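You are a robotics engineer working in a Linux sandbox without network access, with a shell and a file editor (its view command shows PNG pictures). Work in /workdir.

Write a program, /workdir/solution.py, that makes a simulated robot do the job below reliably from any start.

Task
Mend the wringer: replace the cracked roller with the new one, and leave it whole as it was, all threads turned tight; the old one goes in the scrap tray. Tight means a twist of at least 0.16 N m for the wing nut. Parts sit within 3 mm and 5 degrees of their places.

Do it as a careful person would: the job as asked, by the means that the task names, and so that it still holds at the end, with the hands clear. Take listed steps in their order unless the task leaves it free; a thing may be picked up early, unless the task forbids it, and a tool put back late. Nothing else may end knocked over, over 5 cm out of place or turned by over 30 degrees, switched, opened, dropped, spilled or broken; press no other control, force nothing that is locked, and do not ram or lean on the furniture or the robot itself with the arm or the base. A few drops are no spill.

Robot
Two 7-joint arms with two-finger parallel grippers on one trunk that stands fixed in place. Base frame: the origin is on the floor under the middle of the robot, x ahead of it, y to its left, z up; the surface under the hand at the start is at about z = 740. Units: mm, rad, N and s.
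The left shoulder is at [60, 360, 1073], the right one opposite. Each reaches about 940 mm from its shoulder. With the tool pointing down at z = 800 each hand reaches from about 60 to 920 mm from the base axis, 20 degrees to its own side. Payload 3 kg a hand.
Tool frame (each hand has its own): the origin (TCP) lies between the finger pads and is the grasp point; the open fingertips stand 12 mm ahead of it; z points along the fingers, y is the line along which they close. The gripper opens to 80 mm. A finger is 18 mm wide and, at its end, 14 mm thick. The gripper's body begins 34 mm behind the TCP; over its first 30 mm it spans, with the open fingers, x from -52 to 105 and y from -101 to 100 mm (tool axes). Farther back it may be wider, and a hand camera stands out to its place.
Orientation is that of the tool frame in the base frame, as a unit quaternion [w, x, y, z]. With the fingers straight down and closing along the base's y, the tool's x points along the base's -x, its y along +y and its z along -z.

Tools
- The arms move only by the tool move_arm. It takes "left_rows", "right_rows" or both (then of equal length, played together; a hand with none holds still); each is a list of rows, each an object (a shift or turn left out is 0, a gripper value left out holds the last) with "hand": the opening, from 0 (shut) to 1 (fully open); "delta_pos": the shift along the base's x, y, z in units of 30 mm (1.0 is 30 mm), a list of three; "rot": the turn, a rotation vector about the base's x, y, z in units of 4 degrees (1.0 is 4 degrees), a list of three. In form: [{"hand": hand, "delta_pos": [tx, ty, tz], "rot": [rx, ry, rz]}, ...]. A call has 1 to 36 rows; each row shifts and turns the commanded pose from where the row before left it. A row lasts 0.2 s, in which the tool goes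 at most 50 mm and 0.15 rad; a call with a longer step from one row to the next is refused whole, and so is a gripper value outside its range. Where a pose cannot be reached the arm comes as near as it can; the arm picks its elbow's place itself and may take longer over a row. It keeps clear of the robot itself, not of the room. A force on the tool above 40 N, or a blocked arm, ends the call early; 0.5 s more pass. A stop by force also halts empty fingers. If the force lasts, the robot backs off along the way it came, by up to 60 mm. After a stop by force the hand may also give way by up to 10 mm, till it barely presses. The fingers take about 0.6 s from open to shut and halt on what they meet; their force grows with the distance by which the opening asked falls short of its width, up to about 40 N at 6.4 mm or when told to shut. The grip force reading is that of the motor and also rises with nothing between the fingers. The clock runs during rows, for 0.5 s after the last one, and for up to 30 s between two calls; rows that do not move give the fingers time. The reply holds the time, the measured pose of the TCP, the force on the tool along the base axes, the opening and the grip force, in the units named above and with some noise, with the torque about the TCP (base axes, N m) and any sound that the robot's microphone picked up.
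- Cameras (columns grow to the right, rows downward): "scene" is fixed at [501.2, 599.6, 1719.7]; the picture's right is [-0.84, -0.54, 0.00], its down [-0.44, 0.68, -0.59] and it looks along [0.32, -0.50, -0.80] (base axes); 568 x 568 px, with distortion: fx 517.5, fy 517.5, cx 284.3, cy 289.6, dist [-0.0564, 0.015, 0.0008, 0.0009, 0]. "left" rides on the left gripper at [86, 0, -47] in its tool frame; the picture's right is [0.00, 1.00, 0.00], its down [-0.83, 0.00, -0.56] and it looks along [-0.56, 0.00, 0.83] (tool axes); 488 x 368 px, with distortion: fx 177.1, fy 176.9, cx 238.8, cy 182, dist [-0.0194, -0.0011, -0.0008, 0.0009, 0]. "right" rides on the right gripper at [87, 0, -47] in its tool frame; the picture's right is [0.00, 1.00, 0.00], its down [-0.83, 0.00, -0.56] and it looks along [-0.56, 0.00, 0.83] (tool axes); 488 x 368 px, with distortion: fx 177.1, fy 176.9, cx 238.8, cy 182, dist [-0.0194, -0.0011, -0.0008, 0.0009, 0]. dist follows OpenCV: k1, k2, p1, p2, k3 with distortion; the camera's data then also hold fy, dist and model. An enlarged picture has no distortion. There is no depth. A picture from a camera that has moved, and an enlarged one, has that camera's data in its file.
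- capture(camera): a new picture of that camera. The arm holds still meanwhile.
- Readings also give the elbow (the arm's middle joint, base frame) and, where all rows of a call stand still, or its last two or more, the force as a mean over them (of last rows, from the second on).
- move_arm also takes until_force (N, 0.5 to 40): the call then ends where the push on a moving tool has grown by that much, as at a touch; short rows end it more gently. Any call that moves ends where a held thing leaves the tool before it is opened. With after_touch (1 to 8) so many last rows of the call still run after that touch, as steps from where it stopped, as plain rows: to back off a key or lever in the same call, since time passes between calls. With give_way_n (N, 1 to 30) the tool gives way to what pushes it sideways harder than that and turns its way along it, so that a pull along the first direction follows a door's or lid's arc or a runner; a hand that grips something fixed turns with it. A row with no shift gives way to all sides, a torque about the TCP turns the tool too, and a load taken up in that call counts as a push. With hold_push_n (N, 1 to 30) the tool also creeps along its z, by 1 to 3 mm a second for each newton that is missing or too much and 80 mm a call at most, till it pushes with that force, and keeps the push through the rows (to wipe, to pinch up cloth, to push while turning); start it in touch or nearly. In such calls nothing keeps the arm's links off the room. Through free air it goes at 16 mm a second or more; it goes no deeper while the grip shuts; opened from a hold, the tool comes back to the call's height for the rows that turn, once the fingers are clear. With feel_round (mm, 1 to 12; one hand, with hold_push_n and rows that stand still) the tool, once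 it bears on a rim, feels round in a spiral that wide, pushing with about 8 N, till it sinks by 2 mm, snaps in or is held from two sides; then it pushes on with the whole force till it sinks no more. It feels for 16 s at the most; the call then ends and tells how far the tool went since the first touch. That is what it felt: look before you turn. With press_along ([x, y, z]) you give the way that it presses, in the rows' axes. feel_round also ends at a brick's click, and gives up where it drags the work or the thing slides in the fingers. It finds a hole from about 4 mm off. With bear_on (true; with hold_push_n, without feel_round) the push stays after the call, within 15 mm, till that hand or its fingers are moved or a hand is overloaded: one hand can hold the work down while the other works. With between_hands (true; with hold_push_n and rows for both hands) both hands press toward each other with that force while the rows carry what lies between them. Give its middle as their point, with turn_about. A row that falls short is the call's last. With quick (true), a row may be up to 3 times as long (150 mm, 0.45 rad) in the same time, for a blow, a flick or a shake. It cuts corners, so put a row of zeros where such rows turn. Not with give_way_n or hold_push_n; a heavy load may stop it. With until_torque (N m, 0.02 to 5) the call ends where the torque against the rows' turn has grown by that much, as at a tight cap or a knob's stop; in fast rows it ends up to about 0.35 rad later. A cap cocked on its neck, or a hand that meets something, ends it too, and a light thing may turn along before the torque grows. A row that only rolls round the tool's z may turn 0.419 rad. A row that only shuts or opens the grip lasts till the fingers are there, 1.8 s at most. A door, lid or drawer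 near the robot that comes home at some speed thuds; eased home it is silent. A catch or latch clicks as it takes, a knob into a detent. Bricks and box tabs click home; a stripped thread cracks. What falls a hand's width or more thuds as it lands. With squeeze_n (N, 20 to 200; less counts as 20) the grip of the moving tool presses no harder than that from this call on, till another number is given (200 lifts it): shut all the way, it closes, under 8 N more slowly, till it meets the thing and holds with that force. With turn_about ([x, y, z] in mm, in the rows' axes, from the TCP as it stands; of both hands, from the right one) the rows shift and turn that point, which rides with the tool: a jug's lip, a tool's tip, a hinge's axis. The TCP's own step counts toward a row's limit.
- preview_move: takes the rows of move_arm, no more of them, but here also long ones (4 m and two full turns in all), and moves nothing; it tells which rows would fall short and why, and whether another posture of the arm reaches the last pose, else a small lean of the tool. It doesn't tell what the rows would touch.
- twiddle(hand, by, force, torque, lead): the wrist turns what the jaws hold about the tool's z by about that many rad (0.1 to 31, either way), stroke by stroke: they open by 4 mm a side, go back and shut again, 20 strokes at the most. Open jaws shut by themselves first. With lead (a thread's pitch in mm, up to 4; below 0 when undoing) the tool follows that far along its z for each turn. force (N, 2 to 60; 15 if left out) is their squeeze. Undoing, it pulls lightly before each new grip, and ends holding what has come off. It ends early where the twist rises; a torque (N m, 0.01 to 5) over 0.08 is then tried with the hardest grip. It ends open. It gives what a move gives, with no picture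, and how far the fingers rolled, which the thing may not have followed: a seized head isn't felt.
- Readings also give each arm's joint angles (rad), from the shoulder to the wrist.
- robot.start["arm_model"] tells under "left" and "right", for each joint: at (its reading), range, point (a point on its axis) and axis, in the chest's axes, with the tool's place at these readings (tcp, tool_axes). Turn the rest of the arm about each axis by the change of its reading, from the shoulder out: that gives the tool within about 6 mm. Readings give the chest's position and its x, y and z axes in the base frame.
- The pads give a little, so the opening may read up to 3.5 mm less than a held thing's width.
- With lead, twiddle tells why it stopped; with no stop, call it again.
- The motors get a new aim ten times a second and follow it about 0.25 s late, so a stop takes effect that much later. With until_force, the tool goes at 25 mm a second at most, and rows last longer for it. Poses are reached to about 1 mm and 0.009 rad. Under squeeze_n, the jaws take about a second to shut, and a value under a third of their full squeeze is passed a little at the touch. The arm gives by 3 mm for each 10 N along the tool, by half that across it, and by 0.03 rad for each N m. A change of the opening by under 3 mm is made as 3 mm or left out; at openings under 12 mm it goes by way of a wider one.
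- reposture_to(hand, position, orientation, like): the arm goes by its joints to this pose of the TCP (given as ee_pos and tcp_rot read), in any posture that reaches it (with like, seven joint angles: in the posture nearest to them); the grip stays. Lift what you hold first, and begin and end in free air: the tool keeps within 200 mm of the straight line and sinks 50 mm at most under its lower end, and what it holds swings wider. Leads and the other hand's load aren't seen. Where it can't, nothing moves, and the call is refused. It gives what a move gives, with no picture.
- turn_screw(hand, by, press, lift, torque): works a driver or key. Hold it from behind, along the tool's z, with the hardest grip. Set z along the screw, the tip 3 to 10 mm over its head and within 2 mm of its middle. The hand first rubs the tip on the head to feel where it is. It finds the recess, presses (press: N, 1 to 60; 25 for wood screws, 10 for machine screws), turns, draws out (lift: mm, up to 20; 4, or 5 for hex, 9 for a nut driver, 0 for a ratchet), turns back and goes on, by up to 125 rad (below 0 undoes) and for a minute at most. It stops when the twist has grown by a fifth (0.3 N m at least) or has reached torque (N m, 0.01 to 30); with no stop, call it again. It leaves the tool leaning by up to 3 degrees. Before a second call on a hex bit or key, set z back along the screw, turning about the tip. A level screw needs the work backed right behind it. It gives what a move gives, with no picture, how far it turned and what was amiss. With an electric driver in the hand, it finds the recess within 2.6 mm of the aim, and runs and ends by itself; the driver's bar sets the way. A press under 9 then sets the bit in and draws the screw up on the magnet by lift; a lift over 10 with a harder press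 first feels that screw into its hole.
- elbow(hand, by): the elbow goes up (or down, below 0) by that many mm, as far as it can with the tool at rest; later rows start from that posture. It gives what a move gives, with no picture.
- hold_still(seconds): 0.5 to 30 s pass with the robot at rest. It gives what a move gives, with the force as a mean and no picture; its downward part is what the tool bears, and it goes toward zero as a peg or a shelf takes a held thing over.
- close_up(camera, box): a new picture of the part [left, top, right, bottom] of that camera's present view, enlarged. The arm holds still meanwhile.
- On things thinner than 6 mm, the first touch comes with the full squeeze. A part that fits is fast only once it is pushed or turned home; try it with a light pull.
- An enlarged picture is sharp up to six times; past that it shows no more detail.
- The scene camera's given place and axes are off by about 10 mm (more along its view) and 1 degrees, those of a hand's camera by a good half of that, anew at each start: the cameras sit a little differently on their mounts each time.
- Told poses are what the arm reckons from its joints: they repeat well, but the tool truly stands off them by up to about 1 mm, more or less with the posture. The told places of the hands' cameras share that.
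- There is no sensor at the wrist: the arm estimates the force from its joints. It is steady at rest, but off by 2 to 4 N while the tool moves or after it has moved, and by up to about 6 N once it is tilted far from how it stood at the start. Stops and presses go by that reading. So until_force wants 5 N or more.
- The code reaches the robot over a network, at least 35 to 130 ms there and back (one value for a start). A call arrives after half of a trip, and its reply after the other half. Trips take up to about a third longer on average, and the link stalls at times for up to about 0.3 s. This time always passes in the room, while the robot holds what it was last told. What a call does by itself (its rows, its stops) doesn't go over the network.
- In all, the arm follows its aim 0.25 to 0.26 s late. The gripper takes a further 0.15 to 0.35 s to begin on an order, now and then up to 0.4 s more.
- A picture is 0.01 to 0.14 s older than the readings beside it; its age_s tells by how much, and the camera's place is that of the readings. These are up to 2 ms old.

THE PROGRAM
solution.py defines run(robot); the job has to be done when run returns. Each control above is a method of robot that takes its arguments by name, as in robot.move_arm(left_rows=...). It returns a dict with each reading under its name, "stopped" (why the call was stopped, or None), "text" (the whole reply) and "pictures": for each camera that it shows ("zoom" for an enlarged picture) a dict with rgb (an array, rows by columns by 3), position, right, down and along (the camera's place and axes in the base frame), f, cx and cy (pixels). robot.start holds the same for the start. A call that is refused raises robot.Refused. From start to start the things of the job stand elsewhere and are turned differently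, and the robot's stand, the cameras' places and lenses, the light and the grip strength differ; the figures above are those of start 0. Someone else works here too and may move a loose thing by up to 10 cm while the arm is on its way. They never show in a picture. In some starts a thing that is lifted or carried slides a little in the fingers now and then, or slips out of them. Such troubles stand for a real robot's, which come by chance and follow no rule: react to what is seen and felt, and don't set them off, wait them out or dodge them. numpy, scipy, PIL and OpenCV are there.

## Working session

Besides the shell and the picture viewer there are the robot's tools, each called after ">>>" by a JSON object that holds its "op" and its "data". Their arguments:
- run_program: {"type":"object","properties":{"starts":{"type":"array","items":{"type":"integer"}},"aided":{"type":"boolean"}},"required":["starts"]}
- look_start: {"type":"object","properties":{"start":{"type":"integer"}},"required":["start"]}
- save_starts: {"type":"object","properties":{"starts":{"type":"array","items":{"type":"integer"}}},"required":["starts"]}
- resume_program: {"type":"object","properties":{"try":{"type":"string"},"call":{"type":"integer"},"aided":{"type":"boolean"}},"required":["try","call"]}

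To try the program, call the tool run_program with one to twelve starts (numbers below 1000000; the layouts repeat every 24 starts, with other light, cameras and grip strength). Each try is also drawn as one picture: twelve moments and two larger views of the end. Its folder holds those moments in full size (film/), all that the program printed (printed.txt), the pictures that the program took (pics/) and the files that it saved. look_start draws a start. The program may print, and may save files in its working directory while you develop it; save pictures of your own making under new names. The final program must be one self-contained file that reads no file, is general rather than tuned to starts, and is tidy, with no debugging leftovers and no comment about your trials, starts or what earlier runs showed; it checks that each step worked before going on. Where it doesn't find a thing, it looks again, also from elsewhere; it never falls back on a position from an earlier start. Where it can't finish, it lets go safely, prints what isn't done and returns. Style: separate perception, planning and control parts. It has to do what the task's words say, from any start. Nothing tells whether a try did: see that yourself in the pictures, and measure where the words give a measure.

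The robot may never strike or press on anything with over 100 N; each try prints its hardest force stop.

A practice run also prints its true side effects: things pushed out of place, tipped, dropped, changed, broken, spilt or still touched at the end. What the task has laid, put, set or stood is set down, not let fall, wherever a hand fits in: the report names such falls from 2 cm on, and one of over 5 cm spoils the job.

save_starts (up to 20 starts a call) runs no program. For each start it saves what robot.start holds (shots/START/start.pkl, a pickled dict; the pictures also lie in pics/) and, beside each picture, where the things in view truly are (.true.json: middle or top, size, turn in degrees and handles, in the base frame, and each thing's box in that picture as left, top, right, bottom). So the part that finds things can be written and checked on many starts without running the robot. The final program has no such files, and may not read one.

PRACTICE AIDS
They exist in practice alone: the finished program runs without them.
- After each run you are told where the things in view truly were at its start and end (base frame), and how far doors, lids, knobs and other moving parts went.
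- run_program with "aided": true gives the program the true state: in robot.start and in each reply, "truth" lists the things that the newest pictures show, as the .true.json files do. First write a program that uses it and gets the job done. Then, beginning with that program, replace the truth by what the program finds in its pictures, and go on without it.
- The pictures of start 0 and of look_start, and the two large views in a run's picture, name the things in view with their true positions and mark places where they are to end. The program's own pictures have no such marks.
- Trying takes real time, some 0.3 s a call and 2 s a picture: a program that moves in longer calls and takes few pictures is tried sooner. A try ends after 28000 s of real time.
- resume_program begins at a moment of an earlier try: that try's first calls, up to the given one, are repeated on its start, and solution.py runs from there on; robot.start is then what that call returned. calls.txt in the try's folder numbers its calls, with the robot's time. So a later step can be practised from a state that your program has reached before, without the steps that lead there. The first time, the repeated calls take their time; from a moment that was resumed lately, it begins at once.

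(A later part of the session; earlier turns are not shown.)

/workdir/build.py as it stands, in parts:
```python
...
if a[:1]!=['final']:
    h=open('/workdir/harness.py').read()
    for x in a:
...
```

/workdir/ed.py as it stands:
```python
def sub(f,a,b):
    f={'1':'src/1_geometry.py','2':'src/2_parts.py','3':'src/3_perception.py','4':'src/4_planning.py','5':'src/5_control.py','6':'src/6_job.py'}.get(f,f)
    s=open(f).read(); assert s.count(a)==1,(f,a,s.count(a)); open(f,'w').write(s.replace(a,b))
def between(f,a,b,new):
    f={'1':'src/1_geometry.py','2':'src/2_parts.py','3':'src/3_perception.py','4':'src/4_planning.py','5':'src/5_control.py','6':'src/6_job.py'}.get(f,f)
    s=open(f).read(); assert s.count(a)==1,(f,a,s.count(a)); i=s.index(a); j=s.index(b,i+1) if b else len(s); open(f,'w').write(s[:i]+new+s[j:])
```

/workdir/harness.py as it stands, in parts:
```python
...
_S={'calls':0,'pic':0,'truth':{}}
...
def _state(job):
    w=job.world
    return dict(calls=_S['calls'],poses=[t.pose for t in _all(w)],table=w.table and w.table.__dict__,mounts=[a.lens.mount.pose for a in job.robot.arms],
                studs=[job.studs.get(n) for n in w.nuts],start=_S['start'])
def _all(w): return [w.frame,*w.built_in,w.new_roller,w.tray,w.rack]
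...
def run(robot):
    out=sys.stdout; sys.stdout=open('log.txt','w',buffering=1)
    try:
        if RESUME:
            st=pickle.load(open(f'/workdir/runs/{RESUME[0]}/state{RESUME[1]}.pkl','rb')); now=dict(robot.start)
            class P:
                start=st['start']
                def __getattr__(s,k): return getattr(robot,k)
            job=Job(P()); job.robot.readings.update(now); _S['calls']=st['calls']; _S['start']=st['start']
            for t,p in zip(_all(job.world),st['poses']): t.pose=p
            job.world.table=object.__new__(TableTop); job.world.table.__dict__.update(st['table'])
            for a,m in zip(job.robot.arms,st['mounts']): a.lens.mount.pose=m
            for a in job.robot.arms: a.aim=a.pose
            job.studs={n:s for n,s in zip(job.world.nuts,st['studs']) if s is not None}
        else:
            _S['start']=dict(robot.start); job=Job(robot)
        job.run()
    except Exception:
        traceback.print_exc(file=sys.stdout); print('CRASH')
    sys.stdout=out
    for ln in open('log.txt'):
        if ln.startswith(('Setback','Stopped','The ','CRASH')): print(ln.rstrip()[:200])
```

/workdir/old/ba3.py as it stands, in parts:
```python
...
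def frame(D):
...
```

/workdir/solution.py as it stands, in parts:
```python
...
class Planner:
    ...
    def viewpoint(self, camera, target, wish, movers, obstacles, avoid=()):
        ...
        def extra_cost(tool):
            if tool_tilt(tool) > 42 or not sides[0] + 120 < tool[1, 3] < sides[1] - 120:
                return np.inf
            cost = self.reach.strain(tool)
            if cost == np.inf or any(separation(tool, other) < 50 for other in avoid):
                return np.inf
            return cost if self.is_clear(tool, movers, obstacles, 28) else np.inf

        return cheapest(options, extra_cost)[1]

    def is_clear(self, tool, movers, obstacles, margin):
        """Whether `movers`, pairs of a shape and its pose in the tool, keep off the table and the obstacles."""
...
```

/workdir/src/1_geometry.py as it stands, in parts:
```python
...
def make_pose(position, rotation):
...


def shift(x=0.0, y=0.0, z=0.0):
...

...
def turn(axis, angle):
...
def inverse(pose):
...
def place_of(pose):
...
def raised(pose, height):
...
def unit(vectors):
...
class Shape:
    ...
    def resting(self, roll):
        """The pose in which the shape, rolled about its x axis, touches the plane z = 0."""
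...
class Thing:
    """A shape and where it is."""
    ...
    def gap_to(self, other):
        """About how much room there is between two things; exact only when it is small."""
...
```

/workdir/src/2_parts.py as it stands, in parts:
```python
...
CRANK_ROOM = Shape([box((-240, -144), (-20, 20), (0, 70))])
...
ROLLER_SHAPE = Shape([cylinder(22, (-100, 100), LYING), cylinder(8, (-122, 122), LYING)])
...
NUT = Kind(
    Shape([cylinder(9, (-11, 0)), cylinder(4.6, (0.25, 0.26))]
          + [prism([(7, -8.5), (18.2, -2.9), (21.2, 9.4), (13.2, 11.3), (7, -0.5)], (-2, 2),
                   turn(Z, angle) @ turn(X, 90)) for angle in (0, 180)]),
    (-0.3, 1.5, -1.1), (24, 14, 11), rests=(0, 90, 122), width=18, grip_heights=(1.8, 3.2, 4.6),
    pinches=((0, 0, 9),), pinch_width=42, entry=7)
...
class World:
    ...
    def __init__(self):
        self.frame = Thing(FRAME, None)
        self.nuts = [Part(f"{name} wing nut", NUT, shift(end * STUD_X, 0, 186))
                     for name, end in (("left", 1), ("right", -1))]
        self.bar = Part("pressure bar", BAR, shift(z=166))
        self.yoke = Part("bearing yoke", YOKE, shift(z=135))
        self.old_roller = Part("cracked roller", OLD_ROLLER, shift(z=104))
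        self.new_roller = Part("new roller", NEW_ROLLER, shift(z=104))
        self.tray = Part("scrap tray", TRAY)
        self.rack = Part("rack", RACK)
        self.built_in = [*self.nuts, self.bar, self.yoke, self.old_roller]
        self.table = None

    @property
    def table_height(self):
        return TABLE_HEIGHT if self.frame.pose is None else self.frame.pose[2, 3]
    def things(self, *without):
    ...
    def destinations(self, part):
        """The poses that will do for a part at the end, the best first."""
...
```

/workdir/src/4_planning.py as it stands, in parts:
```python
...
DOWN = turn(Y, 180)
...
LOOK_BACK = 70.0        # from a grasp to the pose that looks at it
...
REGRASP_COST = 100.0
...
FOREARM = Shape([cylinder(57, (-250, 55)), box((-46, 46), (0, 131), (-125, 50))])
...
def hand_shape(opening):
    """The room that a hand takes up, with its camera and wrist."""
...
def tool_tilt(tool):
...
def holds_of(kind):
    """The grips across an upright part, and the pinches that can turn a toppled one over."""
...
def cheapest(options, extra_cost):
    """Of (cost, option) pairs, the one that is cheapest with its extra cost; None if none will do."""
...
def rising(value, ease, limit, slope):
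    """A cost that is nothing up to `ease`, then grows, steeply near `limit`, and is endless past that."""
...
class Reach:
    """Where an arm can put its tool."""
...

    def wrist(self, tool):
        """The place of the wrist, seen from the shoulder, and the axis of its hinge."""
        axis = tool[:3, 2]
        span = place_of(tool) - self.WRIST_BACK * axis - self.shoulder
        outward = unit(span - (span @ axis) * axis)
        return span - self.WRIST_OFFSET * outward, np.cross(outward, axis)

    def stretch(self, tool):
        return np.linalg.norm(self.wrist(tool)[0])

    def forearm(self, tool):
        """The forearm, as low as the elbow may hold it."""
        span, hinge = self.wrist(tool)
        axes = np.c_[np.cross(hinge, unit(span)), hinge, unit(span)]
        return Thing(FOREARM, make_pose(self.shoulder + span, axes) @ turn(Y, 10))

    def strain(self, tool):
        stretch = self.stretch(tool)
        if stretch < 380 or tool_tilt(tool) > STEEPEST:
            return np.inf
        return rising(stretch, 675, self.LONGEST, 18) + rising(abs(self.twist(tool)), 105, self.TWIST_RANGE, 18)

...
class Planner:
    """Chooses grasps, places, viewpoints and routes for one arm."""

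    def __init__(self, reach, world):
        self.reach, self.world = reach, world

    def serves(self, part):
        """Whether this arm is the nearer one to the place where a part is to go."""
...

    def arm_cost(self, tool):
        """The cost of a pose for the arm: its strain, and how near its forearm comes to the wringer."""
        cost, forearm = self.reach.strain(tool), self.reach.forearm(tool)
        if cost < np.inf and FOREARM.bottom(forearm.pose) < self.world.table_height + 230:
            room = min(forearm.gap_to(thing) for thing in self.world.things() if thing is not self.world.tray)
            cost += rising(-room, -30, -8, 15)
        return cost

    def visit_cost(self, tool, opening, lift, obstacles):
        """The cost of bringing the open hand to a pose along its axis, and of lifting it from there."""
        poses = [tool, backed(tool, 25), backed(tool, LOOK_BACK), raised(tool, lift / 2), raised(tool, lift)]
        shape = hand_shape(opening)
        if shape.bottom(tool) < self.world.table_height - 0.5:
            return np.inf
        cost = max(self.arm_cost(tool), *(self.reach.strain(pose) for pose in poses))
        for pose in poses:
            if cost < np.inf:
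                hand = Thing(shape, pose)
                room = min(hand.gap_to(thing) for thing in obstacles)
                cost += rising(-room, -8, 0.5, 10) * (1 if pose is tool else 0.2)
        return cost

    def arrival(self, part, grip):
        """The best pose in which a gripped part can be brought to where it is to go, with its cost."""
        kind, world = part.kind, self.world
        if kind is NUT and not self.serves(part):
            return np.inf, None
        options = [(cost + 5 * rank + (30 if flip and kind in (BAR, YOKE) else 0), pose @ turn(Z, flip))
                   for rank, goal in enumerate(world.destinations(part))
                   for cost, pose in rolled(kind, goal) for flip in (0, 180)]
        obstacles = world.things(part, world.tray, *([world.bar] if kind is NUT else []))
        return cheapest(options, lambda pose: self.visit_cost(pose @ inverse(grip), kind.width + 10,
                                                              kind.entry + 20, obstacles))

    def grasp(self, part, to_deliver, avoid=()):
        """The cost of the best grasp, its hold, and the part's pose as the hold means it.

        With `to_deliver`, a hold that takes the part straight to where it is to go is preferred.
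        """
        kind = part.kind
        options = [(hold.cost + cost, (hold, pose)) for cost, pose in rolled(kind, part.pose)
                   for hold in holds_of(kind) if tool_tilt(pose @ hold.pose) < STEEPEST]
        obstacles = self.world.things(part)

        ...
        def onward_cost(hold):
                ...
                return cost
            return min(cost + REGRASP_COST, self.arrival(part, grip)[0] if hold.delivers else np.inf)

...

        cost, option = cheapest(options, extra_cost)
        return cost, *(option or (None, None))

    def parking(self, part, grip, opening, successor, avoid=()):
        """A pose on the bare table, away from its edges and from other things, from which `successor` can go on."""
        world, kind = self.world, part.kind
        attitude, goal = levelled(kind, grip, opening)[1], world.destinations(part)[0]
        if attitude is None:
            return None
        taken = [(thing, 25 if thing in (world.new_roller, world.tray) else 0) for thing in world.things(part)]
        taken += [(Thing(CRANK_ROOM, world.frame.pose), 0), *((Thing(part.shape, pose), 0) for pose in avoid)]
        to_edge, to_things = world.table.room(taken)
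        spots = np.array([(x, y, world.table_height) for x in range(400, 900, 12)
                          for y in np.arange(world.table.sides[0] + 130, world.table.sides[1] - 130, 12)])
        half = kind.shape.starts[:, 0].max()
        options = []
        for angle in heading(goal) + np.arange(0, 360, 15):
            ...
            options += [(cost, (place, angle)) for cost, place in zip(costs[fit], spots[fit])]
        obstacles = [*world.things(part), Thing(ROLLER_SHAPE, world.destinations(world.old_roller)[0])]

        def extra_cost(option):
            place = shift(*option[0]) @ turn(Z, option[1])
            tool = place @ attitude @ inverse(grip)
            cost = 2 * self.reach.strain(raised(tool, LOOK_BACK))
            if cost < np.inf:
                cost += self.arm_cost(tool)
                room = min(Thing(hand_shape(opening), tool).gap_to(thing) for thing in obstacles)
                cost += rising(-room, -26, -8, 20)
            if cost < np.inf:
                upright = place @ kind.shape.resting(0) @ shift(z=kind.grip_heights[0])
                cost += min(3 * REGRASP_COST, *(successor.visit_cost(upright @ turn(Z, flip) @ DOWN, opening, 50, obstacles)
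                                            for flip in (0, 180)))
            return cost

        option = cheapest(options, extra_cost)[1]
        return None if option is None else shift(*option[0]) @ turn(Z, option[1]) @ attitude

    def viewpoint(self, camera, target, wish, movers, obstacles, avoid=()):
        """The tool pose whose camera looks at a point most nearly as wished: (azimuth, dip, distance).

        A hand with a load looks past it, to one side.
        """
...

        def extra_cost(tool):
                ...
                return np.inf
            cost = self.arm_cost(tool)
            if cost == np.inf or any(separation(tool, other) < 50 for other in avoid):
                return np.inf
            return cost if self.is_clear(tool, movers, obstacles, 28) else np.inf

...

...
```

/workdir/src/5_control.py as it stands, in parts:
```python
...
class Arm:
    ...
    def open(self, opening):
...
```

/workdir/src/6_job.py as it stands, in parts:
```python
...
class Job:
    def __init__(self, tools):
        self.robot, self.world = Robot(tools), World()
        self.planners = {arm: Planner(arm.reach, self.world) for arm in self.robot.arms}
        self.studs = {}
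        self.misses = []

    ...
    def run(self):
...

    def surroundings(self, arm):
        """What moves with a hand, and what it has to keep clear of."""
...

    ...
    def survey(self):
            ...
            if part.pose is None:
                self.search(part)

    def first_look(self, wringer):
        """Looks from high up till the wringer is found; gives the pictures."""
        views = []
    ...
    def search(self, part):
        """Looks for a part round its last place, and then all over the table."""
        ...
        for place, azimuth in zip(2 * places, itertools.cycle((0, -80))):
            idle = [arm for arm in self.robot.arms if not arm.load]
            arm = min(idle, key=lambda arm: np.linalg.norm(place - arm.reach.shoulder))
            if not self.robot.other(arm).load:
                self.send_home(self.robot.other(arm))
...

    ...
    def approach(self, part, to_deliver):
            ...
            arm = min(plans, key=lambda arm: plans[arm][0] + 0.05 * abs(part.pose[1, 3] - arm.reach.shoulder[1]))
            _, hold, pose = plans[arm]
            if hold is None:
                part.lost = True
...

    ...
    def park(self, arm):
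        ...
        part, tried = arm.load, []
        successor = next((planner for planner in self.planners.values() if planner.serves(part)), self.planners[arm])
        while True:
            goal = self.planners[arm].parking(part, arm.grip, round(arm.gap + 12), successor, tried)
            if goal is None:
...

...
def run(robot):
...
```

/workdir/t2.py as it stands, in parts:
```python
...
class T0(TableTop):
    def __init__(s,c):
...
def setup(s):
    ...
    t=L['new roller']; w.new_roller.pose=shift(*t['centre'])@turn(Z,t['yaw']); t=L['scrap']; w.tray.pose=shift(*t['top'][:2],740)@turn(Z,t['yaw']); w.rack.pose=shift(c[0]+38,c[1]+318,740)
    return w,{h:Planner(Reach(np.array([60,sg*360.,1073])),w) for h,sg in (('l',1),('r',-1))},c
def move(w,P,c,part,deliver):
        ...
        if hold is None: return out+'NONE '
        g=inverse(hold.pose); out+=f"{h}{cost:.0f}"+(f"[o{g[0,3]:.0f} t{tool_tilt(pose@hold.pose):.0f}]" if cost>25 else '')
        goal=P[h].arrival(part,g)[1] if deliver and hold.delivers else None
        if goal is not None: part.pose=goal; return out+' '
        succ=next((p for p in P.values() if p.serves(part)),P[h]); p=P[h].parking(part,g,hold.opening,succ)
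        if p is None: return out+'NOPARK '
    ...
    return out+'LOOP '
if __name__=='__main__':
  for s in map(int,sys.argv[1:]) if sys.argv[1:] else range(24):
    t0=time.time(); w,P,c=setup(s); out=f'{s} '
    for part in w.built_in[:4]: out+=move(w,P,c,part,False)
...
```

```bash
cd /workdir && kill -- -$(cat /tmp/bash_jobs.1000/daa4514f6ab6/pid); tail -n 8 /tmp/bash_jobs.1000/daa4514f6ab6/stdout; python3 - <<'EOF'
s=open('/workdir/t2.py').read().replace("if __name__=='__main__':","if sys.argv[0].endswith('t2.py'):")
open('/workdir/t2.py','w').write(s)
EOF
cat > /tmp/c.py <<'EOF'
exec(open('/workdir/t2.py').read())
w,P,c=setup(3); R=P['r'].reach
for p in w.built_in: p.pose=None
for z,roll in ((771.7,-6),(794,-12),(804,-12),(810,-6),(770,0),(770,6),(770,12)):
  for lean in (6,0,-6,-12):
    tool=shift(863.8,-235.8,z)@turn(Z,30)@turn(X,roll)@turn(Y,lean)@DOWN
    print(z,roll,lean,'%.0f %.0f'%(R.forearm(tool).gap_to(w.frame),R.stretch(tool)),R.wrist(tool)[0]+R.shoulder, '%.0f'%Thing(hand_shape(54),tool).gap_to(w.frame))
EOF
python3 /tmp/c.py
```

```text
12 l6(-106,216,120) r12(-106,-216,60) l11(26,492,-150) l9(-154,0,90) | r49[o12 t24] l37[o12 t6] l9 l13 l0 r6  56s
13 l6(16,468,75) r6(-92,-468,90) l0(-152,0,90) l0(52,528,180) | r23 l4 l2 l0 l0 r0  31s
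14 l6(-116,384,90) r6(-116,-456,90) r0(52,-504,15) r0(-164,-36,90) | r4 l153[o-72 t0](52,480,165)l23 r0 r0 l0 r0  28s
15 l6(76,468,75) r6(-104,-228,75) l0(-152,0,90) l0(112,204,-0) | r23 l4 l18 l0 l0 r0  39s
16 l6(-104,204,120) r6(-104,-216,45) r0(40,-504,15) r0(-152,0,90) | r4 l13 r0 r0 l0 r0  26s
17 l6(-116,384,90) r6(40,-456,90) r0(28,-540,15) r0(-152,0,90) | r6 l127[o-36 t0](28,480,-0)l23 r0 r0 l0 r0  37s
18 l6(16,468,105) r6(-116,-456,90) r0(52,-516,15) r0(-152,0,90) | r4 l13 r0 r0 l0 r0  19s
19 l12(-82,456,90) r6(-58,-480,90) r11(-154,0,90) r9(2,-540,15) | r10 l28[o12 t0] r9 r11 l6 r0  25s
771.7 -6 6 11 744 [ 785.61 -223.26  982.23] 20
771.7 -6 0 1 725 [ 766.67 -233.97  974.57] 20
771.7 -6 -6 -10 707 [ 748.58 -244.03  964.7 ] 16
771.7 -6 -12 -15 690 [ 731.51 -253.23  952.78] 15
794 -12 6 17 735 [ 775.41 -207.48  998.89] 12
794 -12 0 6 716 [ 756.86 -219.    991.17] 12
794 -12 -6 -7 698 [ 739.27 -230.11  981.23] 12
794 -12 -12 -20 681 [ 722.82 -240.58  969.2 ] 12
804 -12 6 26 734 [ 775.36 -207.25 1008.83] 14
804 -12 0 15 715 [ 756.81 -218.79 1001.12] 14
804 -12 -6 3 696 [ 739.23 -229.92  991.19] 14
804 -12 -12 -11 680 [ 722.79 -240.42  979.18] 14
810 -6 6 38 740 [ 785.51 -222.74 1020.46] 20
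810 -6 0 32 720 [ 766.6  -233.57 1012.83] 21
810 -6 -6 24 702 [ 748.53 -243.76 1002.98] 22
810 -6 -12 13 685 [ 731.49 -253.12  991.07] 21
770 0 6 22 751 [ 796.13 -239.22  984.48] 26
770 0 0 16 732 [ 776.83 -249.24  977.  ] 24
770 0 -6 8 713 [ 758.27 -258.39  967.35] 26
770 0 -12 -3 697 [ 740.63 -266.48  955.69] 24
770 6 6 36 759 [ 806.97 -255.78  986.71] 32
770 6 0 31 739 [ 787.34 -265.18  979.48] 29
770 6 -6 24 721 [ 768.33 -273.52  970.14] 30
770 6 -12 16 704 [ 750.15 -280.63  958.86] 29
770 12 6 49 768 [ 818.03 -272.83  987.09] 35
770 12 0 45 748 [ 798.08 -281.69  980.16] 33
770 12 -6 39 729 [ 778.64 -289.31  971.19] 34
770 12 -12 32 712 [ 759.93 -295.55  960.35] 34
```

```bash
cd /workdir && cat > /tmp/e1.py <<'EOF'
from ed import *
sub('4',"cost += rising(-room, -30, -8, 15)","cost += rising(-room, -24, 0, 15)")
sub('4','''            return min(cost + REGRASP_COST, self.arrival''','''            cost += REGRASP_COST + 30 * (not self.serves(part))
            return min(cost, self.arrival''')
sub('4','''        taken += [(Thing(CRANK_ROOM, world.frame.pose), 0), *((Thing(part.shape, pose), 0) for pose in avoid)]
''','''        taken += [(Thing(CRANK_ROOM, world.frame.pose), 0), *((Thing(part.shape, pose), 0) for pose in avoid)]
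        taken += [(Thing(ROLLER_SHAPE, pose), 10) for pose in world.kept_free if not kind.round]
''')
sub('4','''    def viewpoint(self''','''    def regrasp_places(self):
        """A place, if there is one, where the new roller could be laid down to be gripped anew."""
        roller = self.world.new_roller
        hold = min(holds_of(roller.kind), key=lambda hold: hold.cost)
        place = self.parking(roller, inverse(hold.pose), hold.opening, self)
        return [] if place is None else [place]

    def viewpoint(self''')
sub('2','''        self.table = None

''','''        self.table = None
        self.kept_free = []

''')
sub('6','''                self.search(part)

    def first_look''','''                self.search(part)
        world.kept_free = self.planners[self.nearest_arm(place_of(world.new_roller.pose))].regrasp_places()

    def first_look''')
sub('6','''            idle = [arm for arm in self.robot.arms if not arm.load]
            arm = min(idle, key=lambda arm: np.linalg.norm(place - arm.reach.shoulder))
''','''            arm = self.nearest_arm(place)
''')
sub('6','''    def surroundings(self, arm):''','''    def nearest_arm(self, place):
        """Of the arms with an empty hand, the one that is nearer to a place."""
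        return min(self.robot.arms, key=lambda arm: (bool(arm.load), np.linalg.norm(place - arm.reach.shoulder)))

    def surroundings(self, arm):''')
sub('t2.py',"out=f'{s} '","w.kept_free=P['l'].regrasp_places(); out=f'{s} K{np.round(w.kept_free[0][:2,3]-c[:2])} '")
sub('harness.py',"start=_S['start'])","start=_S['start'],kept=w.kept_free)")
sub('harness.py',"            job.studs=","            job.world.kept_free=st.get('kept',[])\n            job.studs=")
EOF
python3 /tmp/e1.py;  (timeout 550 python3 t2.py 3 0 1 2 4 5 6 7 8 9 10 11 > /tmp/a.txt &  timeout 550 python3 t2.py 12 13 14 15 16 17 18 19 20 21 22 23 > /tmp/b.txt; wait); cat /tmp/a.txt /tmp/b.txt
```

```text
3 K[ 16. 480.] l6(-116,324,90) r6(-104,-228,75) l0(-152,-60,90) l0(-152,492,90) | r104[o12 t0] l217[o-68 t18](112,480,-45)l18 l0 r0 l0 r0  55s
0 K[ 14. 480.] l6(-94,528,-165) r6(14,-504,90) l26[o-11 t6](-154,-36,90) l23(-154,480,90) | r34[o12 t12] l18 l22 r26[o-11 t6] l0 r0  34s
1 K[ 16. 480.] l6(-92,528,-165) r6(76,-444,90) l0(-164,-144,90) l0(-152,480,90) | r15 l6 l0 r0 l0 r0  28s
2 K[ 14. 480.] l6(-118,0,180) r12(14,-492,105) l11NOPARK l14(-94,252,90) | NONE l100[o0 t0](14,504,30)l100[o0 t0](14,504,30)l100[o0 t0](14,504,30)l100[o0 t0](14,504,30)LOOP l100[o0 t0](-106,240,90)l100[o0 t0](-106,240,90)l100[o0 t0](-106,240,90)l100[o0 t0](-106,240,90)LOOP l18 l0 r6  176s
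4 K[ 14. 480.] l6(-106,216,135) r6(-106,-216,60) l26[o-11 t6](-154,0,90) l23(-154,312,90) | r74[o24 t19] l41[o12 t0] l22 l26[o-11 t6] l0 r0  67s
5 K[ 16. 480.] l6(-104,216,120) r6(-92,-228,45) l0(-152,0,90) l0(-152,312,90) | r13 l12 l0 l0 l0 r0  55s
6 K[ 14. 480.] l6(-94,528,-165) r12(-58,-492,75) l11(-154,0,90) l9(-154,480,90) | r35[o12 t24] l10 l9 l11 l0 r6  40s
7 K[ 16. 480.] l6(-116,360,90) r6(-104,-228,75) r0(40,-516,15) r0(-152,0,90) | r20 l19 r0 r0 l0 r0  26s
8 K[ 16. 480.] l6(-116,288,90) r6(52,-480,90) l0(-152,0,90) l0(-80,228,90) | r4 l29[o12 t0] l0 l0 l0 r0  29s
9 K[ 16. 480.] l6(-92,528,-165) r6(-104,-216,60) r0(40,-528,15) r0(-116,-396,90) | r19 l13 r0 r0 l0 r0  32s
12 K[ 14. 480.] l6(-106,216,120) r12(-106,-216,60) l11(-154,0,90) l9(-142,312,90) | r49[o12 t24] l37[o12 t6] l9 l11 l0 r6  49s
13 K[ 16. 480.] l6(-116,180,135) r6(-92,-468,90) l0(-152,-24,90) l0(112,192,-0) | r23 l4 l17 l0 l0 r0  44s
14 K[ 16. 480.] l6(-116,360,90) r6(-116,-456,90) r0(52,-504,15) r0(-164,-36,90) | r4 l183[o-72 t0](52,480,165)l23 r0 r0 l0 r0  36s
15 K[ 16. 480.] l6(-92,204,165) r6(-104,-228,75) l0(-152,0,90) l0(112,204,-0) | r23 l4 l18 l0 l0 r0  54s
16 K[ 16. 480.] l6(-104,204,120) r6(-104,-216,45) r0(40,-504,15) r0(-152,0,90) | r4 l13 r0 r0 l0 r0  32s
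17 K[ 16. 480.] l6(-116,360,90) r6(40,-456,90) r0(28,-540,15) r0(-152,0,90) | r4 r127[o-36 t0]NOPARK r0 r0 l0 r0  44s
18 K[ 16. 480.] l6(-116,0,180) r6(-116,-456,90) r0(52,-516,15) r0(-140,-240,90) | r4 l13 r0 r0 l0 r0  44s
19 K[ 14. 480.] l12(-94,528,-165) r6(-58,-480,90) r11(-154,0,90) r9(2,-540,15) | r10 l28[o12 t0] r9 r11 l6 r0  36s
20 K[ 16. 480.] l6(-128,168,150) r6(-104,-444,90) r0(52,-504,15) r0(-152,-12,90) | r4 l23 r0 r0 l0 r0  36s
21 K[ 16. 480.] l6(-116,312,90) r6(40,-504,90) r0(-152,-96,90) r0(76,-444,15) | r4 r187[o-68 t18](-8,204,-0)r182[o-68 t18](-8,204,-0)r182[o-68 t18](-8,204,-0)r182[o-68 t18](-8,204,-0)LOOP r1 r0 l0 r0  74s
22 K[ 16. 480.] l6(-116,204,120) r6(-92,-480,75) r0(40,-540,-0) r0(-152,0,90) | r4 l16 r0 r0 l0 r0  29s
23 K[ 16. 480.] l6(-104,204,135) r6(-104,-216,30) r0(40,-528,-15) r0(-152,0,90) | r4 l13 r0 r0 l0 r0  28s
```

```bash
cd /workdir && cat > /tmp/e1.py <<'EOF'
from ed import *
sub('4','''            cost += REGRASP_COST + 30 * (not self.serves(part))
            return min(cost, self.arrival''','''            return min(cost + REGRASP_COST, self.arrival''')
sub('4','''        taken += [(Thing(ROLLER_SHAPE, pose), 10) for pose in world.kept_free if not kind.round]
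''','')
between('4','    def __init__(self, reach, world):','    def arm_cost','''    def __init__(self, reach, world, team):
        self.reach, self.world, self.team = reach, world, team

    def serves(self, part):
        """Whether this arm is one to bring a part to where it is to go."""
        goal = place_of(self.world.destinations(part)[0])
        if part.kind is NUT:
            return self.reach.side * goal[1] > 0
        return np.linalg.norm((goal - self.reach.shoulder)[:2]) < 870

''')
sub('4','''        if kind is NUT and not self.serves(part):
            return np.inf, None
''','''        if kind is NUT and not self.serves(part):
            return np.inf, None
''')
sub('4','''        """The cost of the best grasp, its hold, and the part's pose as the hold means it.

        With `to_deliver`, a hold that takes the part straight to where it is to go is preferred.
        """''','''        """The cost of the best grasp and of what follows it, its hold, and the part's pose as the hold means it.

        With `to_deliver`, a hold that takes the part straight to where it is to go is preferred.
        """''')
sub('4','''        cost, option = cheapest(options, extra_cost)
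        return cost, *(option or (None, None))
''','''        cost, option = cheapest(options, extra_cost)
        hold, pose = option or (None, None)
        if hold and not (to_deliver and hold.delivers and self.arrival(part, inverse(hold.pose))[0] < np.inf):
            cost += 0.5 * self.parking(part, inverse(hold.pose), hold.opening)[0]
        return cost, hold, pose
''')
sub('4','''    def parking(self, part, grip, opening, successor, avoid=()):
        """A pose on the bare table, away from its edges and from other things, from which `successor` can go on."""''','''    def parking(self, part, grip, opening, avoid=()):
        """A pose on the bare table, away from its edges and from other things and easy to take again, with its cost."""''')
sub('4','''        if attitude is None:
            return None
''','''        if attitude is None:
            return np.inf, None
''')
between('4','''        obstacles = [*world.things(part), Thing(ROLLER_SHAPE''','    def regrasp_places','''        obstacles = [*world.things(part), Thing(ROLLER_SHAPE, world.destinations(world.old_roller)[0])]
        wanted = [Thing(ROLLER_SHAPE, pose) for pose in world.kept_free if not kind.round]
        successors = [planner for planner in self.team if planner.serves(part)]

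        def extra_cost(option):
            place = shift(*option[0]) @ turn(Z, option[1])
            tool = place @ attitude @ inverse(grip)
            cost = 2 * self.reach.strain(raised(tool, LOOK_BACK))
            if cost < np.inf:
                room = min(Thing(hand_shape(opening), tool).gap_to(thing) for thing in obstacles)
                cost += rising(-room, -26, -8, 20) + self.arm_cost(tool)
            if cost < np.inf:
                upright = Thing(part.shape, place @ kind.shape.resting(0))
                regrips = [upright.pose @ shift(z=kind.grip_heights[0]) @ turn(Z, flip) @ DOWN for flip in (0, 180)]
                cost += min([3 * REGRASP_COST] + [planner.visit_cost(regrip, opening, 50, obstacles)
                                                  for planner in successors for regrip in regrips])
                cost += 40 * any(upright.gap_to(roller) < 25 for roller in wanted)
            return cost

        cost, option = cheapest(options, extra_cost)
        return cost, None if option is None else shift(*option[0]) @ turn(Z, option[1]) @ attitude

''')
sub('4',"self.parking(roller, inverse(hold.pose), hold.opening, self)","self.parking(roller, inverse(hold.pose), hold.opening)[1]")
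sub('6','''        self.planners = {arm: Planner(arm.reach, self.world) for arm in self.robot.arms}
''','''        team = []
        team += [Planner(arm.reach, self.world, team) for arm in self.robot.arms]
        self.planners = dict(zip(self.robot.arms, team))
''')
sub('6','''        successor = next((planner for planner in self.planners.values() if planner.serves(part)), self.planners[arm])
''','')
sub('6',"round(arm.gap + 12), successor, tried)","round(arm.gap + 12), tried)[1]")
sub('6','''            _, hold, pose = plans[arm]
            if hold is None:''','''            cost, hold, pose = plans[arm]
            if cost == np.inf:''')
sub('t2.py',"    return w,{h:Planner(Reach(np.array([60,sg*360.,1073])),w) for h,sg in (('l',1),('r',-1))},c","    team=[]; team+=[Planner(Reach(np.array([60,sg*360.,1073])),w,team) for sg in (1,-1)]\n    return w,dict(zip('lr',team)),c")
sub('t2.py',"succ=next((p for p in P.values() if p.serves(part)),P[h]); p=P[h].parking(part,g,hold.opening,succ)","p=P[h].parking(part,g,hold.opening)[1]")
sub('t2.py','''out+=f"{h}{cost:.0f}"+(f"[o{g[0,3]:.0f} t{tool_tilt(pose@hold.pose):.0f}]" if cost>25 else '')''','''out+=f"{h}{cost:.0f}"+(f"[o{g[0,3]:.0f} t{tool_tilt(pose@hold.pose):.0f}]" if hold.cost>0 or tool_tilt(pose@hold.pose)>1 else '')''')
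EOF
python3 /tmp/e1.py; cat > /tmp/p.py <<'EOF'
import cProfile,pstats,sys
sys.argv=['t2.py','3']
cProfile.run(open('t2.py').read(),'/tmp/prof')
pstats.Stats('/tmp/prof').sort_stats('tottime').print_stats(14)
EOF
python3 /tmp/p.py | cut -c1-170 | grep -v '^$' | head -24
```

```text
3 K[ 16. 480.] l20(-116,324,90) r20(-104,-228,75) r27(52,-480,15) r35(-68,-312,90) | r104[o12 t0] l213[o-68 t18](28,480,-0)l4[o12 t0] r0 r0 l0 r0  104s
Mon Dec 28 04:43:36 2026    /tmp/prof
         92513012 function calls (92190467 primitive calls) in 104.710 seconds
   Ordered by: internal time
   List reduced from 2352 to 14 due to restriction <14>
   ncalls  tottime  percall  cumtime  percall filename:lineno(function)
   618796   24.290    0.000   24.290    0.000 {method 'reduceat' of 'numpy.ufunc' objects}
  2004500   10.804    0.000   10.804    0.000 {method 'reduce' of 'numpy.ufunc' objects}
   618796   10.188    0.000   34.478    0.000 /workdir/src/1_geometry.py:147(distances)
  1546108    8.083    0.000    8.303    0.000 /workdir/src/1_geometry.py:57(transform)
   734184    2.089    0.000    4.130    0.000 /workdir/src/1_geometry.py:53(inverse)
   354549    2.004    0.000   16.564    0.000 /workdir/src/4_planning.py:140(wrist)
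   308923    1.658    0.000    2.490    0.000 /workdir/src/1_geometry.py:41(from_twist)
  1535818    1.586    0.000    4.187    0.000 /workdir/src/1_geometry.py:31(make_pose)
```

```bash
cd /workdir && cat > /tmp/e1.py <<'EOF'
from ed import *
between('4','    def wrist(self, tool):','    def strain(self','''    def wrist(self, tool):
        """The place of the wrist, seen from the shoulder."""
        axis = tool[:3, 2]
        span = place_of(tool) - self.WRIST_BACK * axis - self.shoulder
        return span - self.WRIST_OFFSET * unit(span - (span @ axis) * axis)

    def stretch(self, tool):
        return np.linalg.norm(self.wrist(tool))

    def forearm(self, tool):
        """The forearm, as low as the elbow may hold it."""
        wrist = self.wrist(tool)
        along, hinge = unit(wrist), unit(np.cross(wrist, tool[:3, 2]))
        pose = make_pose(self.shoulder + wrist, np.c_[np.cross(hinge, along), hinge, along])
        return Thing(FOREARM, pose @ turn(Y, 10))

''')
between('4','        cost, forearm = self.reach.strain(tool), self.reach.forearm(tool)','    def visit_cost','''        cost = self.reach.strain(tool)
        if cost < np.inf and (self.reach.shoulder + self.reach.wrist(tool))[2] < self.world.table_height + 330:
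            forearm = self.reach.forearm(tool)
            room = min(forearm.gap_to(thing) for thing in (self.world.frame, self.world.bar) if thing.pose is not None)
            cost += rising(-room, -24, 0, 15)
        return cost

''')
sub('4','''        cost = max(self.arm_cost(tool), *(self.reach.strain(pose) for pose in poses))
''','''        cost = self.arm_cost(tool)
        if cost < np.inf:
            cost = max(cost, *(self.reach.strain(pose) for pose in poses))
''')
sub('4','''        half = kind.shape.starts[:, 0].max()
''','''        spots = spots[np.linalg.norm((spots - self.reach.shoulder)[:, :2], axis=1) < 900]
        half = kind.shape.starts[:, 0].max()
''')
EOF
python3 /tmp/e1.py;  (timeout 570 python3 t2.py 3 0 1 2 4 5 6 7 8 9 10 11 > /tmp/a.txt &  timeout 570 python3 t2.py 12 13 14 15 16 17 18 19 20 21 22 23 > /tmp/b.txt; wait); cat /tmp/a.txt /tmp/b.txt
```

```text
3 K[ 16. 480.] l20(-116,324,90) r20(-104,-228,75) r27(52,-480,15) r35(-68,-312,90) | r104[o12 t0] l213[o-68 t18](28,480,-0)l4[o12 t0] r0 r0 l0 r0  65s
0 K[ 14. 480.] l28(-70,528,90) r27(14,-504,90) r77[o-11 t6](-154,-84,90) r75[o1 t6](50,-456,-0) | r34[o12 t12] l18[o12 t0] r22[o1 t6] r26[o-11 t6] l0 r0  40s
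1 K[ 16. 480.] l28(-116,516,90) r24(76,-444,90) r37(40,-540,-0) r44(4,-432,30) | r21[o12 t0] l6[o12 t0] r0 r0 l0 r0  49s
2 K[ 14. 480.] l28(-70,528,75) r32(14,-492,105) l61(-154,-24,90) l39(-94,228,90) | r28[o12 t24] l10[o12 t0] l9 l11 l0 r6  49s
4 K[ 14. 480.] l21(-106,216,135) r22(-106,-216,60) r54[o-11 t6](38,-480,15) l67[o1 t6](-154,0,90) | r74[o24 t19] l41[o12 t0] l22[o1 t6] r26[o-11 t6] l0 r0  56s
5 K[ 16. 480.] l22(-104,216,120) r21(-92,-228,45) l47(-152,0,90) l43(-116,420,90) | r13[o12 t6] l12[o12 t0] l0 l0 l0 r0  69s
6 K[ 14. 480.] l28(-70,528,90) r32(-58,-492,75) l61(-154,0,90) l57(26,468,-165) | r35[o12 t24] l10[o12 t0] l9 l11 l0 r6  61s
7 K[ 16. 480.] l23(-116,384,90) r20(-104,-228,75) r31(40,-516,15) r41(-152,0,90) | r20[o12 t0] l19[o12 t0] r0 r0 l0 r0  45s
8 K[ 16. 480.] l19(-116,288,90) r26(52,-480,90) l47(-152,0,90) l34(-80,228,90) | r4[o12 t0] l29[o12 t0] l0 l0 l0 r0  46s
9 K[ 16. 480.] l28(-116,516,90) r20(-104,-216,60) r29(40,-528,15) r36(-116,-396,90) | r19[o12 t0] l13[o12 t0] r0 r0 l0 r0  47s
12 K[ 14. 480.] l21(-106,216,120) r27(-106,-216,60) l61(-154,0,90) l52(-106,420,90) | r49[o12 t24] l37[o12 t6] l9 l11 l0 r6  69s
13 K[ 16. 480.] l28(-68,528,90) r26(-92,-468,90) l47(-152,0,90) l54(76,456,180) | r23[o12 t18] l4[o12 t0] l2 l0 l0 r0  57s
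14 K[ 16. 480.] l23(-116,384,90) r25(-116,-456,90) r30(52,-504,15) r59(-164,-36,90) | r4[o12 t0] l179[o-72 t0](52,480,165)l23[o12 t0] r0 r0 l0 r0  41s
15 K[ 16. 480.] l34(-92,204,165) r20(-104,-228,75) r42(40,-528,-15) l41(-152,0,90) | r23[o12 t6] l4[o12 t0] l0 r12 l0 r0  64s
16 K[ 16. 480.] l27(-104,204,120) r24(-104,-216,45) r30(40,-504,15) r41(-152,0,90) | r4[o12 t0] l13[o12 t0] r0 r0 l0 r0  34s
17 K[ 16. 480.] l23(-116,384,90) r25(40,-456,90) r50(28,-540,15) r41(-152,0,90) | r4[o12 t0] l153[o-36 t0](28,480,-0)l23[o12 t0] r0 r0 l0 r0  52s
18 K[ 16. 480.] l34(-20,528,30) r25(-116,-456,90) r29(52,-516,15) r41(-152,0,90) | r4[o12 t0] l13[o12 t0] r0 r0 l0 r0  69s
19 K[ 14. 480.] l34(-70,528,90) r26(-58,-480,90) r61(-154,0,90) r44(2,-540,15) | r10[o12 t6] l28[o12 t0] r9 r11 l6 r0  51s
20 K[ 16. 480.] l28(-116,516,90) r25(-104,-444,90) r30(52,-504,15) r41(-152,12,90) | r4[o12 t0] l23[o12 t0] r0 r0 l0 r0  56s
21 K[ 16. 480.] l20(-116,312,90) r27(40,-504,90) r58(-152,-96,90) r48(76,-444,15) | r4[o12 t0] l214[o-68 t18](28,480,-0)l23[o12 t0] r1 r0 l0 r0  60s
```

```bash
cd /workdir && python3 build.py
```

```text
1823 lines
```

>>> {"op": "run_program", "data": {"starts": [1,27,45,38,28,34], "aided": true}}

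```text
start 1: the program ran to its end; ended at 1000 s after 561 calls; force stops 0; side effects: none; picture: runs/021_start1/film.png
truly, at the start (base frame, mm): new roller middle [595.0, 209.0, 762.0], turned 73.0 degrees; bearing yoke middle [720.0, 0.0, 875.0], turned -90.0 degrees; pressure bar middle [720.0, 0.0, 906.0], turned -90.0 degrees; wing nut middle [720.0, 134.0, 926.0], turned -90.0 degrees; wing nut middle [720.0, -134.0, 926.0], turned -90.0 degrees; cracked roller middle [720.0, 0.0, 844.0], turned -90.0 degrees; scrap top [790.0, -268.0, 744.0], turned 19.0 degrees; wringer crank middle [720.0, -18.0, 797.0], turned to 0.0 degrees (shut 0.0, open 360.0)
truly, at the end (base frame, mm): new roller middle [720.0, -1.0, 844.0], turned 90.0 degrees; bearing yoke middle [720.0, 0.0, 875.0], turned -90.0 degrees; pressure bar middle [720.0, 0.0, 906.0], turned -90.0 degrees; wing nut middle [720.0, 134.0, 926.0], turned 34.0 degrees; wing nut middle [720.0, -134.0, 926.0], turned -154.0 degrees; cracked roller middle [787.0, -268.0, 766.0], turned -161.0 degrees; scrap tray middle [790.0, -268.0, 752.0], turned 19.0 degrees
truly, parts that move: wringer crank turns from 0 (shut) to 360 (open) degrees: 0 at the start, -2.2 to 0 on the way, -2.2 at the end
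The wringer is mended.

start 27: the program ran to its end; ended at 562 s after 337 calls; force stops 0; side effects: none; picture: runs/021_start27/film.png
truly, at the start (base frame, mm): new roller middle [701.0, 194.0, 762.0], turned 10.0 degrees; bearing yoke middle [720.0, 0.0, 875.0], turned -90.0 degrees; pressure bar middle [720.0, 0.0, 906.0], turned -90.0 degrees; wing nut middle [720.0, 134.0, 926.0], turned -90.0 degrees; wing nut middle [720.0, -134.0, 926.0], turned -90.0 degrees; cracked roller middle [720.0, 0.0, 844.0], turned -90.0 degrees; scrap top [860.0, -235.0, 744.0], turned 30.0 degrees
truly, at the end (base frame, mm): new roller middle [916.0, 533.0, 787.0], turned -29.0 degrees; bearing yoke middle [1006.0, 486.0, 753.0], turned -27.0 degrees; pressure bar middle [735.0, -488.0, 748.0], turned -150.0 degrees; wing nut middle [615.0, 421.0, 751.0], turned -150.0 degrees; wing nut middle [613.0, -260.0, 751.0], turned -60.0 degrees; cracked roller middle [852.0, -237.0, 766.0], turned 31.0 degrees; scrap top [860.0, -235.0, 744.0], turned 30.0 degrees
truly, parts that move: wringer crank turns from 0 (shut) to 360 (open) degrees: 0 at the start, 0 to 0 on the way, 0 at the end
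Stopped: the new roller is nowhere in sight. Not done: fit the new roller; fit the bearing yoke; fit the pressure bar; screw on the left wing nut; screw on the right wing nut; tighten the left wing nu

start 45: the program ran to its end; ended at 1116 s after 643 calls; force stops 1, the hardest at 40 N; side effects: none; picture: runs/021_start45/film.png
truly, at the start (base frame, mm): new roller middle [684.0, 89.0, 762.0], turned 22.0 degrees; bearing yoke middle [720.0, -100.0, 875.0], turned -90.0 degrees; pressure bar middle [720.0, -100.0, 906.0], turned -90.0 degrees; wing nut middle [720.0, 34.0, 926.0], turned -90.0 degrees; wing nut middle [720.0, -234.0, 926.0], turned -90.0 degrees; cracked roller middle [720.0, -100.0, 844.0], turned -90.0 degrees; scrap top [753.0, -436.0, 744.0], turned 10.0 degrees
truly, at the end (base frame, mm): new roller middle [721.0, -99.0, 844.0], turned -90.0 degrees; bearing yoke middle [720.0, -100.0, 874.0], turned -90.0 degrees; pressure bar middle [720.0, -99.0, 905.0], turned -90.0 degrees; wing nut middle [720.0, 34.0, 926.0], turned 27.0 degrees; wing nut middle [720.0, -234.0, 926.0], turned 156.0 degrees; cracked roller middle [754.0, -433.0, 766.0], turned -171.0 degrees; scrap top [753.0, -436.0, 744.0], turned 10.0 degrees; scrap tray middle [753.0, -436.0, 752.0], turned 10.0 degrees; wringer crank middle [720.0, -118.0, 797.0], turned to 0.5 degrees (shut 0.0, open 360.0)
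truly, parts that move: wringer crank turns from 0 (shut) to 360 (open) degrees: 0 at the start, 0 to 0.5 on the way, 0.5 at the end
Setback (fit the new roller): stopped in row 10 (left hand): the force on the tool passed its limit at 40 N (the readings are from after the stop); the commanded pose is now the measured one.
Setback (fit the new roller): the new roller does not sit in its place.
Setback (screw on the right wing nut): the right hand fell short.
The wringer is mended.

start 38: the program ran to its end; ended at 994 s after 571 calls; force stops 0; side effects: none; picture: runs/021_start38/film.png
truly, at the start (base frame, mm): new roller middle [638.0, 41.0, 762.0], turned 97.0 degrees; bearing yoke middle [720.0, -100.0, 875.0], turned -90.0 degrees; pressure bar middle [720.0, -100.0, 906.0], turned -90.0 degrees; wing nut middle [720.0, 34.0, 926.0], turned -90.0 degrees; wing nut middle [720.0, -234.0, 926.0], turned -90.0 degrees; cracked roller middle [720.0, -100.0, 844.0], turned -90.0 degrees; scrap top [688.0, -405.0, 744.0], turned -16.0 degrees
truly, at the end (base frame, mm): new roller middle [721.0, -101.0, 844.0], turned 90.0 degrees; bearing yoke middle [720.0, -99.0, 874.0], turned -90.0 degrees; pressure bar middle [719.0, -99.0, 905.0], turned -90.0 degrees; wing nut middle [720.0, 34.0, 926.0], turned 24.0 degrees; wing nut middle [720.0, -234.0, 926.0], turned 179.0 degrees; cracked roller middle [688.0, -403.0, 766.0], turned 164.0 degrees; scrap top [688.0, -405.0, 744.0], turned -16.0 degrees; scrap tray middle [688.0, -405.0, 752.0], turned -16.0 degrees; wringer crank middle [720.0, -118.0, 797.0], turned to 0.1 degrees (shut 0.0, open 360.0)
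truly, parts that move: wringer crank turns from 0 (shut) to 360 (open) degrees: 0 at the start, 0 to 0.1 on the way, 0.1 at the end
The wringer is mended.

start 28: the program ran to its end; ended at 984 s after 539 calls; force stops 0; side effects: none; picture: runs/021_start28/film.png
truly, at the start (base frame, mm): new roller middle [848.0, 334.0, 770.0], turned -13.0 degrees; bearing yoke middle [770.0, 0.0, 875.0], turned -90.0 degrees; pressure bar middle [770.0, 0.0, 906.0], turned -90.0 degrees; wing nut middle [770.0, 134.0, 926.0], turned -90.0 degrees; wing nut middle [770.0, -134.0, 926.0], turned -90.0 degrees; cracked roller middle [770.0, 0.0, 844.0], turned -90.0 degrees; scrap top [894.0, -289.0, 744.0], turned 2.0 degrees
truly, at the end (base frame, mm): new roller middle [771.0, -1.0, 844.0], turned 90.0 degrees; bearing yoke middle [769.0, 1.0, 875.0], turned -90.0 degrees; pressure bar middle [770.0, 0.0, 906.0], turned -90.0 degrees; wing nut middle [770.0, 134.0, 926.0], turned 29.0 degrees; wing nut middle [770.0, -134.0, 926.0], turned -19.0 degrees; cracked roller middle [892.0, -289.0, 766.0], turned 2.0 degrees; scrap top [894.0, -289.0, 744.0], turned 2.0 degrees
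truly, parts that move: wringer crank turns from 0 (shut) to 360 (open) degrees: 0 at the start, -0.4 to 0 on the way, -0.4 at the end
The wringer is mended.

start 34: the program ran to its end; ended at 1071 s after 598 calls; force stops 0; side effects: none; picture: runs/021_start34/film.png
truly, at the start (base frame, mm): new roller middle [696.0, 404.0, 762.0], turned 78.0 degrees; bearing yoke middle [770.0, 50.0, 875.0], turned -90.0 degrees; pressure bar middle [770.0, 50.0, 906.0], turned -90.0 degrees; wing nut middle [770.0, 184.0, 926.0], turned -90.0 degrees; wing nut middle [770.0, -84.0, 926.0], turned -90.0 degrees; cracked roller middle [770.0, 50.0, 844.0], turned -90.0 degrees; scrap top [820.0, -282.0, 744.0], turned -25.0 degrees
truly, at the end (base frame, mm): new roller middle [771.0, 50.0, 844.0], turned 90.0 degrees; bearing yoke middle [770.0, 49.0, 874.0], turned -90.0 degrees; pressure bar middle [770.0, 49.0, 905.0], turned -90.0 degrees; wing nut middle [770.0, 184.0, 926.0], turned 38.0 degrees; wing nut middle [770.0, -84.0, 926.0], turned 2.0 degrees; cracked roller middle [821.0, -281.0, 766.0], turned -25.0 degrees; scrap top [820.0, -282.0, 744.0], turned -25.0 degrees; scrap tray middle [820.0, -282.0, 752.0], turned -25.0 degrees
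truly, parts that move: wringer crank turns from 0 (shut) to 360 (open) degrees: 0 at the start, -0.3 to 0.1 on the way, -0.3 at the end
Setback (take off the pressure bar): the pressure bar slipped out of the fingers.
Setback (screw on the left wing nut): the left wing nut slipped out of the fingers.
The wringer is mended.
```

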